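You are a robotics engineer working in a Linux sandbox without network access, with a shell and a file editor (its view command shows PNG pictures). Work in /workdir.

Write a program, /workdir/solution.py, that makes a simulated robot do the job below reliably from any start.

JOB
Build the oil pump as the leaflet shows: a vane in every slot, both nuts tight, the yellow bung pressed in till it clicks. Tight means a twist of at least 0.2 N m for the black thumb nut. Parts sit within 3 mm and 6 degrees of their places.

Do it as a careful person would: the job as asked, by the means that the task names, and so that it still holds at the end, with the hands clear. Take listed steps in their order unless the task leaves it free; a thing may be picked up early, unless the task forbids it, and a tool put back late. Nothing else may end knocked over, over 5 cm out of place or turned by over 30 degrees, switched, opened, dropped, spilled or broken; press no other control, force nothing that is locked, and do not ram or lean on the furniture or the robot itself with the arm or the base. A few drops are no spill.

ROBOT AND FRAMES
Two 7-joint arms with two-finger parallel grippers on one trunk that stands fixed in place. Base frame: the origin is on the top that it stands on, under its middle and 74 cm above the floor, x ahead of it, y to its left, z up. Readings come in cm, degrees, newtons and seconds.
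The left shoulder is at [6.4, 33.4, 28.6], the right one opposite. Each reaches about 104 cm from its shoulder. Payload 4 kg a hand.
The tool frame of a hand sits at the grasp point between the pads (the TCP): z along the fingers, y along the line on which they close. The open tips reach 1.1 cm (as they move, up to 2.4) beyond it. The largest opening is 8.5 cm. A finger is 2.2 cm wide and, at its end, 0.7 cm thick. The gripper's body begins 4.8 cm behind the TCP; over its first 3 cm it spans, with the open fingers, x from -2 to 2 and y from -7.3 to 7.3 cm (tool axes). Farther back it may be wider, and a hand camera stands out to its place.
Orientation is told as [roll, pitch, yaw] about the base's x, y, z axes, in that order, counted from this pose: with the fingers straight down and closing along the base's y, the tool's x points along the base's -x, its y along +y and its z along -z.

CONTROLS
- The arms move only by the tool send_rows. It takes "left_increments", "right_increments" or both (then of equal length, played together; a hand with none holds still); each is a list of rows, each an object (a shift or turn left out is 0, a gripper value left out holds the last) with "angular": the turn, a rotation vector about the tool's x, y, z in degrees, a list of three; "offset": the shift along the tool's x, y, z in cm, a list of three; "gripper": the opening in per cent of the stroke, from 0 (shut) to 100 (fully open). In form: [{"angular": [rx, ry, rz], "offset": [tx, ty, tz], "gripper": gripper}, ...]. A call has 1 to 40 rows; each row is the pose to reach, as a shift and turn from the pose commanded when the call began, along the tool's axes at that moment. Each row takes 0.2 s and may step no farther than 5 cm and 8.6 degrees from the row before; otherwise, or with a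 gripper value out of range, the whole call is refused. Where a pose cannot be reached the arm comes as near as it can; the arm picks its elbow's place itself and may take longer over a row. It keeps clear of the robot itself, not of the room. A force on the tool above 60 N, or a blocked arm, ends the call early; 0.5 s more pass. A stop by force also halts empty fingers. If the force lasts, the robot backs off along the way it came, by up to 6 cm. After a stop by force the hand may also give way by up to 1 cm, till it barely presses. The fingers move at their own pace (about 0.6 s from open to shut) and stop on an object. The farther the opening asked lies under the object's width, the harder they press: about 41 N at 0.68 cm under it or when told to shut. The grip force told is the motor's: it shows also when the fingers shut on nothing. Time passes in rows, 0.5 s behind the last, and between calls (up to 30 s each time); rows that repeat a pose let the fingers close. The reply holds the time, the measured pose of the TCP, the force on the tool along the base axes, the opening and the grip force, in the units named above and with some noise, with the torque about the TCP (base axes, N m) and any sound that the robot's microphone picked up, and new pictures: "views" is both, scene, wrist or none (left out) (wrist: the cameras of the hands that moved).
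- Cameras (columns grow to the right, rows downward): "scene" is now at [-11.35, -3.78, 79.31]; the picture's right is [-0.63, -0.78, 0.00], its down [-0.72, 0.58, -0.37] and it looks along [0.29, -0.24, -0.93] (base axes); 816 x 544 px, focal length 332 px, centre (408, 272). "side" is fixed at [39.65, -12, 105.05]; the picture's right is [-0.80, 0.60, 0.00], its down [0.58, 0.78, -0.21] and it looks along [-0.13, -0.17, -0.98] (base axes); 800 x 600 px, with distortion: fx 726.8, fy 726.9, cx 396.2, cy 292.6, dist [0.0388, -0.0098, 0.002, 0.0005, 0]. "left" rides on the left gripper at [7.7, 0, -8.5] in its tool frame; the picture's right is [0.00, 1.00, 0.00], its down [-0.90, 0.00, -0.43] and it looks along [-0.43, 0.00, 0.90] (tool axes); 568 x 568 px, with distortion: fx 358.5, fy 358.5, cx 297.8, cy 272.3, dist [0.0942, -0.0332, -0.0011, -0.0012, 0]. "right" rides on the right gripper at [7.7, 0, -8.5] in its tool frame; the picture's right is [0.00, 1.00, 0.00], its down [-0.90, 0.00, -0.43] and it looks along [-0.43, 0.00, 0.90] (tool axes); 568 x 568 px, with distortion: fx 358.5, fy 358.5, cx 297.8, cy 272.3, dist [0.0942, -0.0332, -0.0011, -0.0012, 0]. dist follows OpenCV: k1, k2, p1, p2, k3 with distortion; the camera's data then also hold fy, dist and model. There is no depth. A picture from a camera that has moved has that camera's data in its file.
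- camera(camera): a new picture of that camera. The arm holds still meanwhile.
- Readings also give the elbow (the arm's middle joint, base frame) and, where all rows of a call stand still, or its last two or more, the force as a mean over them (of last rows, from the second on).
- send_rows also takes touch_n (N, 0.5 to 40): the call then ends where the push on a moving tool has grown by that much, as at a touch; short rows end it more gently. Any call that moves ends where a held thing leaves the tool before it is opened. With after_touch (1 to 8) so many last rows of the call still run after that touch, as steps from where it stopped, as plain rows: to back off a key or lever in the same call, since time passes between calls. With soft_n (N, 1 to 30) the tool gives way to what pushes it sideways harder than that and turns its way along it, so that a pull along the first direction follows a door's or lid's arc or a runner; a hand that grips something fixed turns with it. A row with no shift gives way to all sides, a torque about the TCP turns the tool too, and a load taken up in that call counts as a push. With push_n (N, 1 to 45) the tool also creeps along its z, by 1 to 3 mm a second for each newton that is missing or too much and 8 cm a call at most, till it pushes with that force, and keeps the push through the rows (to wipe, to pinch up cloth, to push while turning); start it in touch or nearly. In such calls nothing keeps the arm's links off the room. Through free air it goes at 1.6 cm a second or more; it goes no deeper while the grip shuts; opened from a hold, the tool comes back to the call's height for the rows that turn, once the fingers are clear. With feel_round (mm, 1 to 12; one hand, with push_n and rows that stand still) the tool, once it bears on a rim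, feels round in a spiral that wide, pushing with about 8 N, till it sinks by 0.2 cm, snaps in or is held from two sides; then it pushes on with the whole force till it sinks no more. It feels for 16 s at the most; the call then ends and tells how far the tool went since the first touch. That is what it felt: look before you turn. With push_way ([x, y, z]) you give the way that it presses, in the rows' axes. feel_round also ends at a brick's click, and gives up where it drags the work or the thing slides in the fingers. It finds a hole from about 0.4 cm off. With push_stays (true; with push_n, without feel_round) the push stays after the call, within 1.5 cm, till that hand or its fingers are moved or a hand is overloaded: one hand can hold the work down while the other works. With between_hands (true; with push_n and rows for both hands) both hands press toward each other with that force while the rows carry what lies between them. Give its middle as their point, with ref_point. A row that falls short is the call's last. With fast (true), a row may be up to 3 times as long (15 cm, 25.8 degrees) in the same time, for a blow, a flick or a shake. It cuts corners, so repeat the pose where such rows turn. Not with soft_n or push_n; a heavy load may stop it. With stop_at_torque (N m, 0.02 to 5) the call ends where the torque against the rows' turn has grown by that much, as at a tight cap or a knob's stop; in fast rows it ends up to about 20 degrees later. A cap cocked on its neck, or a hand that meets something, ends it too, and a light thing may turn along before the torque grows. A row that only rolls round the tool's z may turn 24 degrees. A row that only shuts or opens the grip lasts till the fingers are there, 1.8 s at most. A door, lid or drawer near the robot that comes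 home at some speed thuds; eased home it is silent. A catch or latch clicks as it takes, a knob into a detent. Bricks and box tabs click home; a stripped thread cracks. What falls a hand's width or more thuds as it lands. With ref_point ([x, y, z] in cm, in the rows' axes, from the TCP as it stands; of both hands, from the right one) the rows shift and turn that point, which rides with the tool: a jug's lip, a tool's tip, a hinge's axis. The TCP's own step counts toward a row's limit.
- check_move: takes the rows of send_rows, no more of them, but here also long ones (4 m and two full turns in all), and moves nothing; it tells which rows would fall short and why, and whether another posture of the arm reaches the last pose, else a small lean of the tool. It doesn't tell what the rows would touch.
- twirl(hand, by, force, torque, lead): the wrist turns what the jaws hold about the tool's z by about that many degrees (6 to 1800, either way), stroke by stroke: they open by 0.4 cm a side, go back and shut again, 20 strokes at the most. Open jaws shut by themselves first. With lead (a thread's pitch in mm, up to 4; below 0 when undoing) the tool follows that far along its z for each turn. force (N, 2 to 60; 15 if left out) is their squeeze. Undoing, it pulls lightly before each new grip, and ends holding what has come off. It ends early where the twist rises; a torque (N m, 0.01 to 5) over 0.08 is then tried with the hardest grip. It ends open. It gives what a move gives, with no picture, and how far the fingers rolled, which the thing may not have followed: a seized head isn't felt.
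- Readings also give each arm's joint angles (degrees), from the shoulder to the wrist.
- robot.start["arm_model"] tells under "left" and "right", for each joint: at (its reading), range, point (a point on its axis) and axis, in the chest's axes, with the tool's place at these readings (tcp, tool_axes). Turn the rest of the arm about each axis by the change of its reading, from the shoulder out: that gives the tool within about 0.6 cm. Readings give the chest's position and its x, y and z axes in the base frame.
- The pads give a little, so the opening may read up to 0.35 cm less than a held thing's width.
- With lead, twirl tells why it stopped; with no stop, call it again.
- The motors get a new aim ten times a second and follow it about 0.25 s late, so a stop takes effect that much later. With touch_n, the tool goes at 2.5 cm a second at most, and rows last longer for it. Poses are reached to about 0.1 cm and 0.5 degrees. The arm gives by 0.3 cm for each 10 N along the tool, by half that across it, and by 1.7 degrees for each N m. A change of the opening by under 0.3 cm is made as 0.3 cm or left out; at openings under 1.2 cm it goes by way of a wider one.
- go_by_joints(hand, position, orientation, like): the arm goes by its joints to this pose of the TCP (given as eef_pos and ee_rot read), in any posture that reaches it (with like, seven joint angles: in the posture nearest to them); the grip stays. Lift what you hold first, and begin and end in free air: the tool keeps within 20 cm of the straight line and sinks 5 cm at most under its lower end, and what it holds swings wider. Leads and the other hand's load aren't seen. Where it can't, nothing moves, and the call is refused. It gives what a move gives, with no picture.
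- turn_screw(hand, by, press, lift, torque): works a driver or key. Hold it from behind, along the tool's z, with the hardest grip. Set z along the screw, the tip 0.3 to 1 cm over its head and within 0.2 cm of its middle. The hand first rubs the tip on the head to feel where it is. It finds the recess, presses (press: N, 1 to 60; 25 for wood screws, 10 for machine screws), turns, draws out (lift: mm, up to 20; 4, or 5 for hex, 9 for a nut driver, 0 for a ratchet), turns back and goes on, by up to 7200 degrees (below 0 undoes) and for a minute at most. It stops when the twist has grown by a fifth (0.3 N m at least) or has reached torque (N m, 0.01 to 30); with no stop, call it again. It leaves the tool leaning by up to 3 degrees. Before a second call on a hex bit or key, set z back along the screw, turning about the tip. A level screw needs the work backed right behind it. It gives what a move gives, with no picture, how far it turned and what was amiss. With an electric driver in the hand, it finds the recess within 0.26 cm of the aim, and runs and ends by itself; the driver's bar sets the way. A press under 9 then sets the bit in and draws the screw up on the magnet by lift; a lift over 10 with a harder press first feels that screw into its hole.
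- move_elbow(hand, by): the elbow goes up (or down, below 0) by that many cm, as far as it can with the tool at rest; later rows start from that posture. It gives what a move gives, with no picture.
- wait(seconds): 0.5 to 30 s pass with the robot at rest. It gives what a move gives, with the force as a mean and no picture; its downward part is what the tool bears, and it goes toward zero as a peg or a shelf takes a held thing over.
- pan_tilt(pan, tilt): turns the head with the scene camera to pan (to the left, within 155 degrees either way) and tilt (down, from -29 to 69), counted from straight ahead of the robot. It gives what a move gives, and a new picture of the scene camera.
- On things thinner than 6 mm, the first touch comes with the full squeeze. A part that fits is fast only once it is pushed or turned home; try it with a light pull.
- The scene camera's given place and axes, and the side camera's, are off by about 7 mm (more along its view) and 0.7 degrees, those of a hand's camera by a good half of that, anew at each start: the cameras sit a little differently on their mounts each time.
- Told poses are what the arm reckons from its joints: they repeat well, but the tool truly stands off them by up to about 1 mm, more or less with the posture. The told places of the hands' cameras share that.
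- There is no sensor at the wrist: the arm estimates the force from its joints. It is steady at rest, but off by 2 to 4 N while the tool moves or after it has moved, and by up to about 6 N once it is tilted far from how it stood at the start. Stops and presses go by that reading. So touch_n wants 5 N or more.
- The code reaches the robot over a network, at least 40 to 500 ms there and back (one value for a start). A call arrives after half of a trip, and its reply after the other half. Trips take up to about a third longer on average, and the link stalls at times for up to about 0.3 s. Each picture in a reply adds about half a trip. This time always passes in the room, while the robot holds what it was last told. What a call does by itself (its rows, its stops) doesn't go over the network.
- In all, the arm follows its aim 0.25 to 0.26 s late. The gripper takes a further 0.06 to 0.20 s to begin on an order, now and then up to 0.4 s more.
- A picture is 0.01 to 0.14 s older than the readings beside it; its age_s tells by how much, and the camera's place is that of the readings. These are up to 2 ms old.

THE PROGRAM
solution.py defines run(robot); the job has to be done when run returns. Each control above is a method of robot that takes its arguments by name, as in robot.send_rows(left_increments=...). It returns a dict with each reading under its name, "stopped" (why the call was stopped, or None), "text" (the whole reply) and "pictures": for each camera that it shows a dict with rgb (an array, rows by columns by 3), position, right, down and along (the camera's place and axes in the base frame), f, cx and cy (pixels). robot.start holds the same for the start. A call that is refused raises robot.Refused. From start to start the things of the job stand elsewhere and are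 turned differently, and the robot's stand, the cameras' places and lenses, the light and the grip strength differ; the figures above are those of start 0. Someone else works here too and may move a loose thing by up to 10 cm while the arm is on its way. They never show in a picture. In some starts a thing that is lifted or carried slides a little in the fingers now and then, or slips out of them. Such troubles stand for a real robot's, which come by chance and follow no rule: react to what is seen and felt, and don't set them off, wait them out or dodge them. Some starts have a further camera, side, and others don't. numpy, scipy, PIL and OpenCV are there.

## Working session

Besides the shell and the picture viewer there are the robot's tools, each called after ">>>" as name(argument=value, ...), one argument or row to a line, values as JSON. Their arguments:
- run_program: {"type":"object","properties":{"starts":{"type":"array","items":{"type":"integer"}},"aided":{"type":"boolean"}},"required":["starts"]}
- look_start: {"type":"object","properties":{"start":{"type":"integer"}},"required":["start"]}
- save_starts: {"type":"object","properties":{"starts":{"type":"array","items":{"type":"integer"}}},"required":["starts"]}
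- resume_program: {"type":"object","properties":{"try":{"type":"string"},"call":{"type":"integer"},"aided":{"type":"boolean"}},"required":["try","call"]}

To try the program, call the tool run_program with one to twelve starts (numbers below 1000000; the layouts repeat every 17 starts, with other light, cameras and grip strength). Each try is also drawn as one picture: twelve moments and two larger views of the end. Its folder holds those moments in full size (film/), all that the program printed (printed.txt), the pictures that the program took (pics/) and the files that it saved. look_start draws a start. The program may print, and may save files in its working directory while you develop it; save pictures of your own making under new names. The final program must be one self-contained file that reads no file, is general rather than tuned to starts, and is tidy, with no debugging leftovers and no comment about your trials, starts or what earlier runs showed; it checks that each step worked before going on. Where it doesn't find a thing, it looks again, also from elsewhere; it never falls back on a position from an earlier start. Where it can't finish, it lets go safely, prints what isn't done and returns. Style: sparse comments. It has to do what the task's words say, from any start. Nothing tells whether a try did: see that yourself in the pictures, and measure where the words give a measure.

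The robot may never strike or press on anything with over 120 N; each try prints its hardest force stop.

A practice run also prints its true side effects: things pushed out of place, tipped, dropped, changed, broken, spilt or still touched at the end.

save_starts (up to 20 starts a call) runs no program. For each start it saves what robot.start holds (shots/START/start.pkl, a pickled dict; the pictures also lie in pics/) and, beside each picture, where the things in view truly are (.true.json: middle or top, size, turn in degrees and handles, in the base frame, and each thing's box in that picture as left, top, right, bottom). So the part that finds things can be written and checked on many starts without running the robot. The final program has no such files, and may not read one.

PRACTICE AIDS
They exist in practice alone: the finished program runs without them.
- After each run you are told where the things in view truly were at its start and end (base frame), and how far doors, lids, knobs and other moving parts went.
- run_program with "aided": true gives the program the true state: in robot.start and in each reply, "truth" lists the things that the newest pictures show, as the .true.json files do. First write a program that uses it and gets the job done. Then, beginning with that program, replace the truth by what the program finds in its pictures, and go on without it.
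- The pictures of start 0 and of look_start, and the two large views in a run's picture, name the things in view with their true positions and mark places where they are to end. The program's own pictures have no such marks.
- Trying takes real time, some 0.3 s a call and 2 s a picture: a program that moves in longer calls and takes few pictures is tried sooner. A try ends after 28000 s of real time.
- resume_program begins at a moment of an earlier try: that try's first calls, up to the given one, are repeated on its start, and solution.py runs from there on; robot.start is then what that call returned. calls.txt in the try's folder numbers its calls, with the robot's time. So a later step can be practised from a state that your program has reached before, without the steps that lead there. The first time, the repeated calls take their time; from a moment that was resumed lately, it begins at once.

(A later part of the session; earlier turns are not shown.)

```bash
cd /workdir; wc -l src/*.py dev/*.py; ls runs; cat runs/007_start3/log.txt | cut -c1-220 | tail -70
```

```text
   118 src/a_geom.py
    70 src/b_kin.py
   268 src/c_shapes.py
   253 src/d_vision.py
   248 src/e_arm.py
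   153 src/f_find.py
   212 src/g_plan.py
   181 src/h_bench.py
   165 src/i_job.py
    40 dev/ba0.py
    41 dev/base0.py
    20 dev/draw.py
    22 dev/fake.py
    23 dev/k0.py
     6 dev/lib.py
    14 dev/mont.py
    13 dev/ortho0.py
    15 dev/show.py
    32 dev/survey0.py
     7 dev/t4.py
    41 dev/t5.py
    19 dev/t6.py
    38 dev/t7.py
    83 dev/tail.py
    37 dev/xb.py
  2119 total
002_start2
003_start2
004_start0
005_start14
005_start8
006_start0
006_start1
006_start10
006_start14
006_start16
006_start3
006_start5
006_start6
007_start14
007_start3
[16 34] pump [18.73 51.02  0.  ] [ 0.22 -0.    0.14  0.03 -0.16 -0.16] [(array([41. , 60.4]), np.float64(0.57))]
[16 34]  seek ring [(array([ 4. , 69.4,  1.2]), 0, np.float64(0.82))]
[16 34]  seek cover [(array([19.8, 13.2,  0.8]), 0, np.float64(0.79))]
[16 34]  seek rotor [(array([ 7.1, 44.1,  1.2]), 0, np.float64(0.66))]
[16 34]  seek plate [(array([15.3, 77.6,  2.2]), 0, np.float64(0.81)), (array([24.3, 77.6,  2.2]), 0, np.float64(0.79))]
[16 34]  seek rack [(array([16.7, 25.9,  0.8]), 0, np.float64(0.79)), (array([24.2, 25.9,  0.8]), 0, np.float64(0.74))]
[16 34]  seek nut [(array([33.5, 29.8,  0.8]), 0, np.float64(0.68)), (array([17. , 63.6,  0.8]), 0, np.float64(0.65))]
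[16 34]  seek bung [(array([13.6, 27.1,  1. ]), 0, np.float64(0.74))]
[16 34]  seek block [(array([ 3.1, 25.4,  0.7]), 0, np.float64(0.81))]
[26 74] study [18.63 51.01 -0.09] 90.0 [-0.01  0.08  0.35  0.06  0.14 -0.27] 1
[26 74] plan plate final cost 2.3 lean 10 drop 0.09 open 6.80 cpu 0
[31 89]   confirm 11 plate True 0.73 [-0.16 -0.14 -0.09 -0.05  0.    0.19]
[38 99]    settle 4 [-0.04 -0.06  0.04  0.05 -0.1   0.05]
[40 103]   held plate 5.36 32.8 [-0.    0.    0.09  0.    0.15  0.  ]
[45 116]    register [-0.02 -0.   -0.01 -0.    0.02 -0.02]
[45 116]   hold 12 0.85 [-0.04 -0.05 -0.08 -0.13 -0.14  0.17] y -0.05
[49 121]    settle 4 [ 0.   -0.02 -0.    0.11 -0.14 -0.26]
[50 128]   lower -0.02 [ 0.1  0.  -0.2]
[54 134]    register [ 0.02  0.03 -0.01 -0.01  0.04 -0.  ]
[54 134]   inspect 13 plate None 0.95 [ 0.02 -0.01 -0.05 -0.   -0.01  0.21]
[54 134] plan rotor final cost 3.2 lean 35 drop 0.00 open 5.44 cpu 1
[57 140]   confirm 14 rotor False 0.03 [0. 0. 0. 0. 0. 0.]
[57 140] !! fetch Missing <<run_path>.Thing object at 0x7f384886fa80>
[63 154]  seek rotor [(array([ 9.8, 51.4,  1.1]), 0, np.float64(0.54))]
[63 154] plan rotor final cost 2.2 lean 20 drop 0.00 open 5.40 cpu 0
[67 178]   confirm 17 rotor True 0.53 [-0.01 -0.   -0.01  0.03 -0.01  1.19]
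[74 188]    settle 4 [-0.04  0.08  0.05 -0.14  0.33  0.07]
[76 192]   held rotor 3.99 32.7 [ 0.04  0.    0.05 -0.   -0.23  0.  ]
[78 194] !! call Trouble the robot refused a move: it found no way there; nothing moved
[78 194] Traceback (most recent call last):
  File "solution.py", line 1759, in run
    _run(robot)
    ~~~~^^^^^^^
  File "solution.py", line 1678, in run
    Job(robot).build()
    ~~~~~~~~~~~~~~~~^^
  File "solution.py", line 1666, in build
    rotor = self.stack('rotor', [self.seat(z, SHAFT_TOP, 1.2, z)])
  File "solution.py", line 1645, in stack
    way = self.fit(kind, seats)
  File "solution.py", line 1636, in fit
    self.bring(way)
    ~~~~~~~~~~^^^^^
  File "solution.py", line 1615, in bring
    arm.travel(way.q)
    ~~~~~~~~~~^^^^^^^
  File "solution.py", line 1705, in g
    r = f(self, *a, **k)
  File "solution.py", line 907, in travel
    stopped = self.call('go_by_joints', hand=self.side, position=T[:3, 3].tolist(),
                        orientation=angles.tolist(), like=q.tolist())
  File "solution.py", line 1705, in g
    r = f(self, *a, **k)
  File "solution.py", line 883, in call
    raise Trouble(f'the robot refused a move: {refusal}') from None
<run_path>.Trouble: the robot refused a move: it found no way there; nothing moved

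[78 194] end cpu 21
```

```bash
cd /workdir; cat src/a_geom.py src/b_kin.py src/e_arm.py
```

```text
"""Builds the oil pump: port plate, rotor, cam ring, six vanes, port plate, cover, two thumb nuts, bung.

Lengths are in cm and angles in degrees. A pose is a 4x4 matrix in the robot's base frame.
"""
import itertools

import cv2
import numpy as np
from scipy import ndimage, spatial
from scipy.spatial.transform import Rotation

UP = np.array([0., 0., 1.])
DOWN = np.diag([-1., 1., -1.])


class Trouble(Exception):
    """A step didn't work; it may be tried again."""


class Slipped(Trouble):
    """The held part has left the fingers."""


class Missing(Trouble):
    """A part isn't where it was last seen."""


def unit(v):
    v = np.asarray(v, float)
    return v / np.maximum(np.linalg.norm(v, axis=-1, keepdims=True), 1e-12)


def about(axis, angle):
    """Rotation matrices about a main axis (0, 1 or 2); the angle may be an array."""
    a = np.radians(angle)
    R = np.zeros(np.shape(a) + (3, 3))
    i, j = (axis + 1) % 3, (axis + 2) % 3
    R[..., axis, axis] = 1
    R[..., i, i] = R[..., j, j] = np.cos(a)
    R[..., j, i] = np.sin(a)
    R[..., i, j] = -np.sin(a)
    return R


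def turn(vector):
    return Rotation.from_rotvec(np.array(vector, float), degrees=True).as_matrix()


def turn_of(R):
    return Rotation.from_matrix(R).as_rotvec(degrees=True)


def pose(p=(0, 0, 0), R=np.eye(3)):
    p, R = np.asarray(p, float), np.asarray(R, float)
    T = np.zeros(np.broadcast_shapes(p.shape[:-1], R.shape[:-2]) + (4, 4))
    T[..., :3, :3], T[..., :3, 3], T[..., 3, 3] = R, p, 1
    return T


def flat(x, y, z=0., yaw=0.):
    return pose([x, y, z], about(2, yaw))


def inv(T):
    R = np.swapaxes(T[..., :3, :3], -1, -2)
    return pose(-(R @ T[..., :3, 3:])[..., 0], R)


def apply(T, points):
    return np.asarray(points, float) @ np.swapaxes(T[..., :3, :3], -1, -2) + (
        T[..., None, :3, 3] if np.ndim(points) > 1 else T[..., :3, 3])


def shifted(T, d):
    T = np.array(T)
    T[..., :3, 3] += d
    return T


def swung(T, centre, angle):
    """The pose turned about the vertical through a point."""
    return pose(centre) @ pose(R=about(2, angle)) @ pose(-np.asarray(centre)) @ T


def gap(A, B):
    return np.linalg.norm(A[:3, 3] - B[:3, 3]), np.linalg.norm(turn_of(A[:3, :3].T @ B[:3, :3]))


def between(A, B, share):
    share = np.asarray(share, float)[..., None]
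    return pose(A[:3, 3] + share * (B[:3, 3] - A[:3, 3]), A[:3, :3] @ turn(share * turn_of(A[:3, :3].T @ B[:3, :3])))


def wrap(a, period=360.):
    return (a + period / 2) % period - period / 2


def heading(v):
    return np.degrees(np.arctan2(v[..., 1], v[..., 0]))


def yaw_of(T):
    return heading(T[..., :3, 0])


def tilt_of(T):
    return np.degrees(np.arccos(np.clip(T[..., 2, 2], -1, 1)))


def leaning(toward, lean):
    """Tool axes with the wrist leaning toward a heading, level jaws and the camera on the upper side."""
    return about(2, toward) @ about(1, lean) @ DOWN


def pairs(*values):
    return [g.ravel() for g in np.meshgrid(*values, indexing='ij')]


class Chain:
    """Kinematics of one arm, from the model that the robot gives."""

    def __init__(self, model, chest):
        point, axis, tcp = np.array(model['point'], float), unit(model['axis']), np.array(model['tcp'], float)
        for i, angle in enumerate(model['at']):
            R = turn(-angle * axis[i])
            point[i + 1:] = (point[i + 1:] - point[i]) @ R.T + point[i]
            axis[i + 1:] = axis[i + 1:] @ R.T
            tcp = R @ (tcp - point[i]) + point[i]
        self.sign = np.sign(axis[:, 1] + axis[:, 2])
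        self.shoulder = np.array([point[0, 0], point[0, 1], point[1, 2]]) + chest
        self.side = point[2, 1] - point[0, 1], point[6, 1] - point[2, 1]
        self.upper, self.fore, self.hand = point[3, 2] - point[1, 2], point[5, 2] - point[3, 2], tcp[2] - point[5, 2]
        self.low, self.high = np.array(model['range'], float).T

    def frames(self, q):
        """Poses of shoulder, elbow, wrist and tool."""
        a = np.moveaxis(np.asarray(q, float) * self.sign, -1, 0)
        shoulder = pose(self.shoulder, about(2, a[0]) @ about(1, a[1]))
        elbow = shoulder @ pose([0, self.side[0], self.upper], about(2, a[2]) @ about(1, a[3]))
        elbow = elbow @ pose([0, self.side[1], 0])
        wrist = elbow @ pose([0, 0, self.fore], about(2, a[4]) @ about(1, a[5]))
        return shoulder, elbow, wrist, wrist @ pose([0, 0, self.hand], about(2, a[6] + 180))

    def tool(self, q):
        return self.frames(q)[3]

    def solve(self, T, swivel):
        """Elbow-up joint angles for tool poses, given joint 3; nan if out of reach."""
        (a, b), l1, l2 = self.side, self.upper, self.fore
        w = T[..., :3, 3] - self.hand * T[..., :3, 2] - self.shoulder
        q3 = np.radians(swivel * self.sign[2]) + 0 * w[..., 0]
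        A, B = 2 * l1 * l2, 2 * a * l2 * np.sin(q3)
        C = (w ** 2).sum(-1) - a * a - b * b - l1 * l1 - l2 * l2 - 2 * a * b * np.cos(q3)
        with np.errstate(invalid='ignore'):
            q4 = np.arctan2(B, A) + np.arccos(C / np.hypot(A, B))
            x = l2 * np.sin(q4) * np.cos(q3) - b * np.sin(q3)
            y = a + l2 * np.sin(q4) * np.sin(q3) + b * np.cos(q3)
            out = np.sqrt(w[..., 0] ** 2 + w[..., 1] ** 2 - y * y)
        q2 = np.arctan2(out, w[..., 2]) - np.arctan2(x, l1 + l2 * np.cos(q4))
        q1 = np.arctan2(w[..., 1], w[..., 0]) - np.arctan2(y, out)
        arm = np.degrees([q1, q2, q3, q4])
        R = about(2, arm[0]) @ about(1, arm[1]) @ about(2, arm[2]) @ about(1, arm[3])
        M = np.swapaxes(R, -1, -2) @ T[..., :3, :3]
        wrist = np.degrees([np.arctan2(M[..., 1, 2], M[..., 0, 2]), np.arccos(np.clip(M[..., 2, 2], -1, 1)),
                            np.arctan2(-M[..., 2, 1], M[..., 2, 0])])
        return wrap(np.moveaxis(np.concatenate([arm, wrist]), 0, -1) * self.sign)

    def slack(self, q):
        """Degrees left to the nearest joint limit."""
        return np.nan_to_num(np.minimum(q - self.low, self.high - q).min(-1), nan=-99)

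    def jacobian(self, q):
        T = self.tool(np.vstack([q, q + 0.01 * np.eye(7)]))
        shift = T[1:, :3, 3] - T[0, :3, 3]
        return np.hstack([shift, turn_of(T[1:, :3, :3] @ T[0, :3, :3].T)]).T / 0.01

    def follow(self, q, poses):
        """Joint angles along a path of tool poses, each reached with the least joint motion."""
        path = []
        for T in poses:
            for _ in range(3):
                now, J = self.tool(q), self.jacobian(q)
                miss = np.concatenate([T[:3, 3] - now[:3, 3], turn_of(T[:3, :3] @ now[:3, :3].T)])
                q = q + J.T @ np.linalg.solve(J @ J.T + 1e-4 * np.eye(6), miss)
            path.append(q)


STROKE = 8.55
ROOMY = 3.
SWIVELS = np.arange(-90, 91, 10.)
HEAD_POST = [((0, 0, 0), (0, 0, 3), 6.3), ((4.2, 0, 9), (-9, 0, 9), 4.9), ((0, 0, 9), (-13, 0, 75), 3.6),
             ((-12, 0, 76), (-12, 0, 84), 12.)]


class Cell:
    """The robot, its latest readings, and what is known to stand on the bench."""

    def __init__(self, robot):
        self.robot, self.now = robot, robot.start
        self.things, self.level = [], 0.
        self.arms = [Arm(self, side) for side in ('left', 'right')]

    def all(self, kind):
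        return [t for t in self.things if t.kind == kind]


class Arm:
    def __init__(self, cell, side):
        self.cell, self.side, self.lens = cell, side, Lens()
        self.chain = Chain(cell.now['arm_model'][side], cell.now['chest position'])
        self.foot = self.chain.shoulder * (1, 1, 0)
        self.held, self.hold, self.width = None, None, 0.
        self.bias = np.eye(4)
        self._posts = None

    @property
    def T(self):
        """The tool's pose, with what the last picture showed of the arm's own error."""
        R = Rotation.from_euler('xyz', self.read('ee_rot'), degrees=True).as_matrix()
        return self.bias @ pose(self.read('eef_pos'), R @ DOWN)

    @property
    def q(self):
        return self.read('joint angles')

    @property
    def opening(self):
        return float(self.read('opening'))

    def read(self, name):
        return np.array(self.cell.now[f'{self.side}_{name}'], float)

    def column(self):
        return [(self.foot, self.foot + 20 * UP, 5.9), (self.foot + 22 * UP, self.foot + 29 * UP, 7.2)]

    def posts(self):
        """The rest of the robot as capsules, with the margin that the robot itself keeps."""
        if self._posts is None:
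            other, = [arm for arm in self.cell.arms if arm is not self]
            joints = [T[:3, 3] for T in other.chain.frames(other.q)]
            links = [(a, b, r) for a, b, r in zip(joints, joints[1:], (8., 8., 11.))]
            self._posts = [(np.array(a, float), np.array(b, float), r) for a, b, r in HEAD_POST + other.column() + links]
        return self._posts

    def hand_room(self, T, opening, skip=(), enough=ROOMY):
        """How far the hand stays from the bench, the things and the robot."""
        hand = Hand.at(opening)
        cloud = apply(T, hand.cloud)
        least = min(enough, cloud[:, 2].min() - self.cell.level)
        middle = apply(T, [0, 0, -11])
        for a, b, r in self.column() + self.posts():
            if least > 0 and line_distance(middle, a, b) < r + 15 + least:
                least = min(least, line_distance(cloud, a, b).min() - r)
        things = [t for t in self.cell.things if t not in skip and t is not self.held]
        if things and least > 0:
            back = inv(T)
            apart = box_distance(hand.poses, hand.half, apply(back, [t.centre for t in things]))
            for thing, distances in zip(things, apart.T):
                near = distances < thing.shape.radius + least
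                if least > 0 and near.any():
                    least = thing.distance(cloud, least)
                    points = apply(back @ thing.T, thing.shape.cloud)
                    least = min(least, box_distance(hand.poses[near], hand.half[near], points).min())
        return least

    def link_room(self, q):
        """How far the links stay from tall things and the robot, for any number of postures."""
        shoulder, elbow, wrist, tool = self.chain.frames(q)
        s, e, w = (T[..., None, :3, 3] for T in (shoulder, elbow, wrist))
        share = np.linspace(0, 1, 7)[:, None]
        lower = np.concatenate([e + share * (w - e), w + 8 * tool[..., None, :3, 2]], -2)
        points = np.concatenate([s + share[1:] * (e - s), lower], -2)
        room = [line_distance(points, a, b).min(-1) - r - 5.2 for a, b, r in self.posts()]
        room += [line_distance(lower, a, b).min(-1) - r - 4.6 for a, b, r in self.column()]
        room.append(points[..., 2].min(-1) - 14)
        hand = apply(tool, [(0, 0, -20), (0, 0, -12), (0, 0, -4), (6.5, -3, -15), (6.5, 3, -15), (7, 0, -10)])
        room.append((line_distance(hand, s, e) - (4.5, 4.5, 6, 2.5, 2.5, 2.5)).min(-1) - 6)
        for thing in self.cell.all('leaflet'):
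            room.append(thing.shape.solids[0].distance(apply(inv(thing.T), points)).min(-1) - 6.5)
        return np.min(room, axis=0)

    def postures(self, poses, slack=3.):
        """Joint paths through these poses, one for each elbow place, and what each costs (inf if it won't do)."""
        q = self.chain.solve(np.asarray(poses)[..., None, :, :, :], SWIVELS[:, None])
        free = np.minimum(q - self.chain.low, self.chain.high - q).min(-2)
        steady = abs(np.diff(q, axis=-2)).max((-1, -2), initial=0) < 45
        with np.errstate(invalid='ignore'):
            fit = (free.min(-1) > slack) & steady & (q[..., 5].min(-1) > 12) & (q[..., 3].min(-1) > 15)
        tight = np.maximum(1 - free / (15, 15, 15, 9, 15, 12, 20), 0) ** 2
        return q, np.where(fit, tight.sum(-1) * 3 + (SWIVELS / 70) ** 2, np.inf)

    def posture(self, poses, near=None):
        """The best joint path through these poses and its cost, or None."""
        q, cost = self.postures(poses)
        if near is not None:
            cost = cost + np.nan_to_num(abs(q[:, 0] - near).max(-1)) / 200
        for i in np.argsort(cost)[:np.isfinite(cost).sum()]:
            if self.link_room(q[i]).min() > 0.3:
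                return q[i], cost[i]
        return None

    def room(self, q, enough=ROOMY):
        """How far hand and load stay from everything in this posture."""
        T = self.chain.tool(q)
        least = self.hand_room(T, self.opening, enough=enough)
        if self.held:
            load = Thing('load', T @ self.hold, self.held.shape)
            cloud = apply(load.T, load.shape.corners)
            least = min([least, cloud[:, 2].min() - self.cell.level]
                        + [line_distance(cloud, a, b).min() - r + 1 for a, b, r in self.column() + self.posts()]
                        + [load.clearance(t, enough) for t in self.cell.things if t is not self.held])
        return least

    def clear(self, a, b, margins):
        """Whether the straight way between two postures is free; the margin grows away from its ends."""
        tools = self.chain.tool(np.linspace(a, b, 9))
        length = np.linalg.norm(np.diff(tools[:, :3, 3], axis=0), axis=1).sum() + abs(b - a).max() / 8
        share = np.linspace(0, 1, int(length / 1.5) + 3)[1:-1]
        path = a + share[:, None] * (b - a)
        need = np.minimum(np.minimum(margins[0] + 0.1 * length * share, margins[1] + 0.1 * length * (1 - share)), 2.2)
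        if self.link_room(path).min() < min(0, *self.link_room(np.array([a, b]))):
            return False
        order = np.argsort(np.arange(len(share)) * 0.618 % 1)
        return all(self.room(path[i], need[i] + 0.01) >= need[i] for i in order)

    def route(self, goal):
        """Postures that lead to the goal through free air."""
        start = self.q
        ends = [min(0.6 * self.room(q), self.room(q)) - 0.05 for q in (start, goal)]
        if self.clear(start, goal, ends):
            return [goal]
        rng = np.random.default_rng(0)

        def stops(q):
            T = self.chain.tool(q)
            out = unit((T[:3, 3] - self.foot) * (1, 1, 0))
            for up, away in sorted(itertools.product((3, 7, 12, 20, 30), (0, 5, 11, -8)), key=lambda p: p[0] + abs(p[1])):
                yield self.chain.solve(shifted(T, up * UP + away * out), q[2])
            for spread in np.linspace(8, 45, 60):
                yield q + rng.normal(0, spread, 7) + (goal + start - 2 * q) * rng.uniform(0, 0.5)

        reached = [[(start, ends[0])], [(goal, ends[1])]]
        for pair in zip(stops(start), stops(goal)):
            for side, q in enumerate(pair):
                if self.chain.slack(q) < 3 or self.link_room(q) < 0.5 or self.room(q) < 2.2:
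                    continue
                root, margin = reached[side][0]
                if self.clear(root, q, (margin, 2)):
                    reached[side].append((q, 2))
                    for other, margin in reached[1 - side][:1] + reached[1 - side][1:][-3:]:
                        if self.clear(q, other, (2, margin)):
                            return [v for v in ((q, other), (other, q))[side] if v is not start and v is not goal] + [goal]
        raise Trouble('no free way for the arm')

    def call(self, control, **arguments):
        try:
            self.cell.now = getattr(self.cell.robot, control)(**arguments)
        except self.cell.robot.Refused as refusal:
            raise Trouble(f'the robot refused a move: {refusal}') from None
        for arm in self.cell.arms:
            if arm is not self:
                arm._posts = None
        if self.held:
            self.held.T = self.T @ self.hold
            if self.opening < 0.6 * self.width - 0.1 or 'left the' in (self.cell.now['stopped'] or ''):
                part, self.held = self.held, None
                raise Slipped(f'the {part.kind} slipped out of the fingers')
        return self.cell.now['stopped']

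    def travel(self, goal):
        self.bias = np.eye(4)
        for stop in self.route(goal):
            start = self.q
            for legs in range(1, 9):
                path = self.chain.tool(np.linspace(start, stop, 8 * legs + 1))[:, :3, 3]
                pieces = [path[8 * i:8 * i + 9] for i in range(legs)]
                if all(line_distance(p, p[0], p[-1] + 1e-6).max() < 9 and p[:, 2].min() > min(p[0, 2], p[-1, 2]) - 3
                       for p in pieces):
                    break
            for q in np.linspace(start, stop, legs + 1)[1:]:
                T = self.chain.tool(q)
                angles = Rotation.from_matrix(T[:3, :3] @ DOWN).as_euler('xyz', degrees=True)
                stopped = self.call('go_by_joints', hand=self.side, position=T[:3, 3].tolist(),
                                    orientation=angles.tolist(), like=q.tolist())
                if stopped or gap(self.T, T)[0] > 1.5:
                    raise Trouble(f'the arm was stopped on its way: {stopped}')

    def rows(self, poses, opening=None):
        grip = {} if opening is None else {'gripper': float(np.clip(100 * opening / STROKE, 0, 100))}
        return {f'{self.side}_increments': [dict(offset=M[:3, 3].tolist(), angular=turn_of(M[:3, :3]).tolist(), **grip)
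                                            for M in inv(self.T) @ np.asarray(poses)]}

    def play(self, poses, opening=None, **options):
        """Runs through the poses, one for each row; tells why it stopped early, if it did."""
        for i in range(0, len(poses), 40):
            stopped = self.call('send_rows', **self.rows(poses[i:i + 40], opening), **options)
            if stopped:
                return stopped
        return None

    def line(self, T, step):
        distance, angle = gap(self.T, T)
        n = int(np.ceil(max(distance / step, angle / 6, 1)))
        return between(self.T, T, np.arange(1, n + 1) / n)

    def move(self, T, step=1.5, **options):
        return self.play(self.line(T, step), **options)

    def settle(self, T, within=0.02):
        """Corrects the pose by the readings."""
        for _ in range(4):
            distance, angle = gap(self.T, T)
            if distance < within and angle < 8 * within:
                break
            self.move(T, 1.)
        if gap(self.T, T)[0] > 0.3:
            raise Trouble('the arm falls short of its aim')

    def fingers(self, opening):
        self.play([self.T], opening)

    def look(self):
        picture = self.cell.robot.camera(camera=self.side)['pictures'][self.side]
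        view = View(picture, self.lens, self.T, self.opening)
        view.told = self.bias @ view.told
        return view

    def register(self, view, things, others):
        """Corrects the arm's pose by where a view shows things whose places are known."""
        before = view.T
        refine([Trace(view, t, others) for t in things], {view: (0.08, 0.08, 0.08, 0.12, 0.12, 0.12)}, (4, 2.5, 1.5))
        change = view.T @ inv(before)
        self.bias, view.tool = change @ self.bias, change @ view.tool
        if self.held:
            self.held.T = self.T @ self.hold
```

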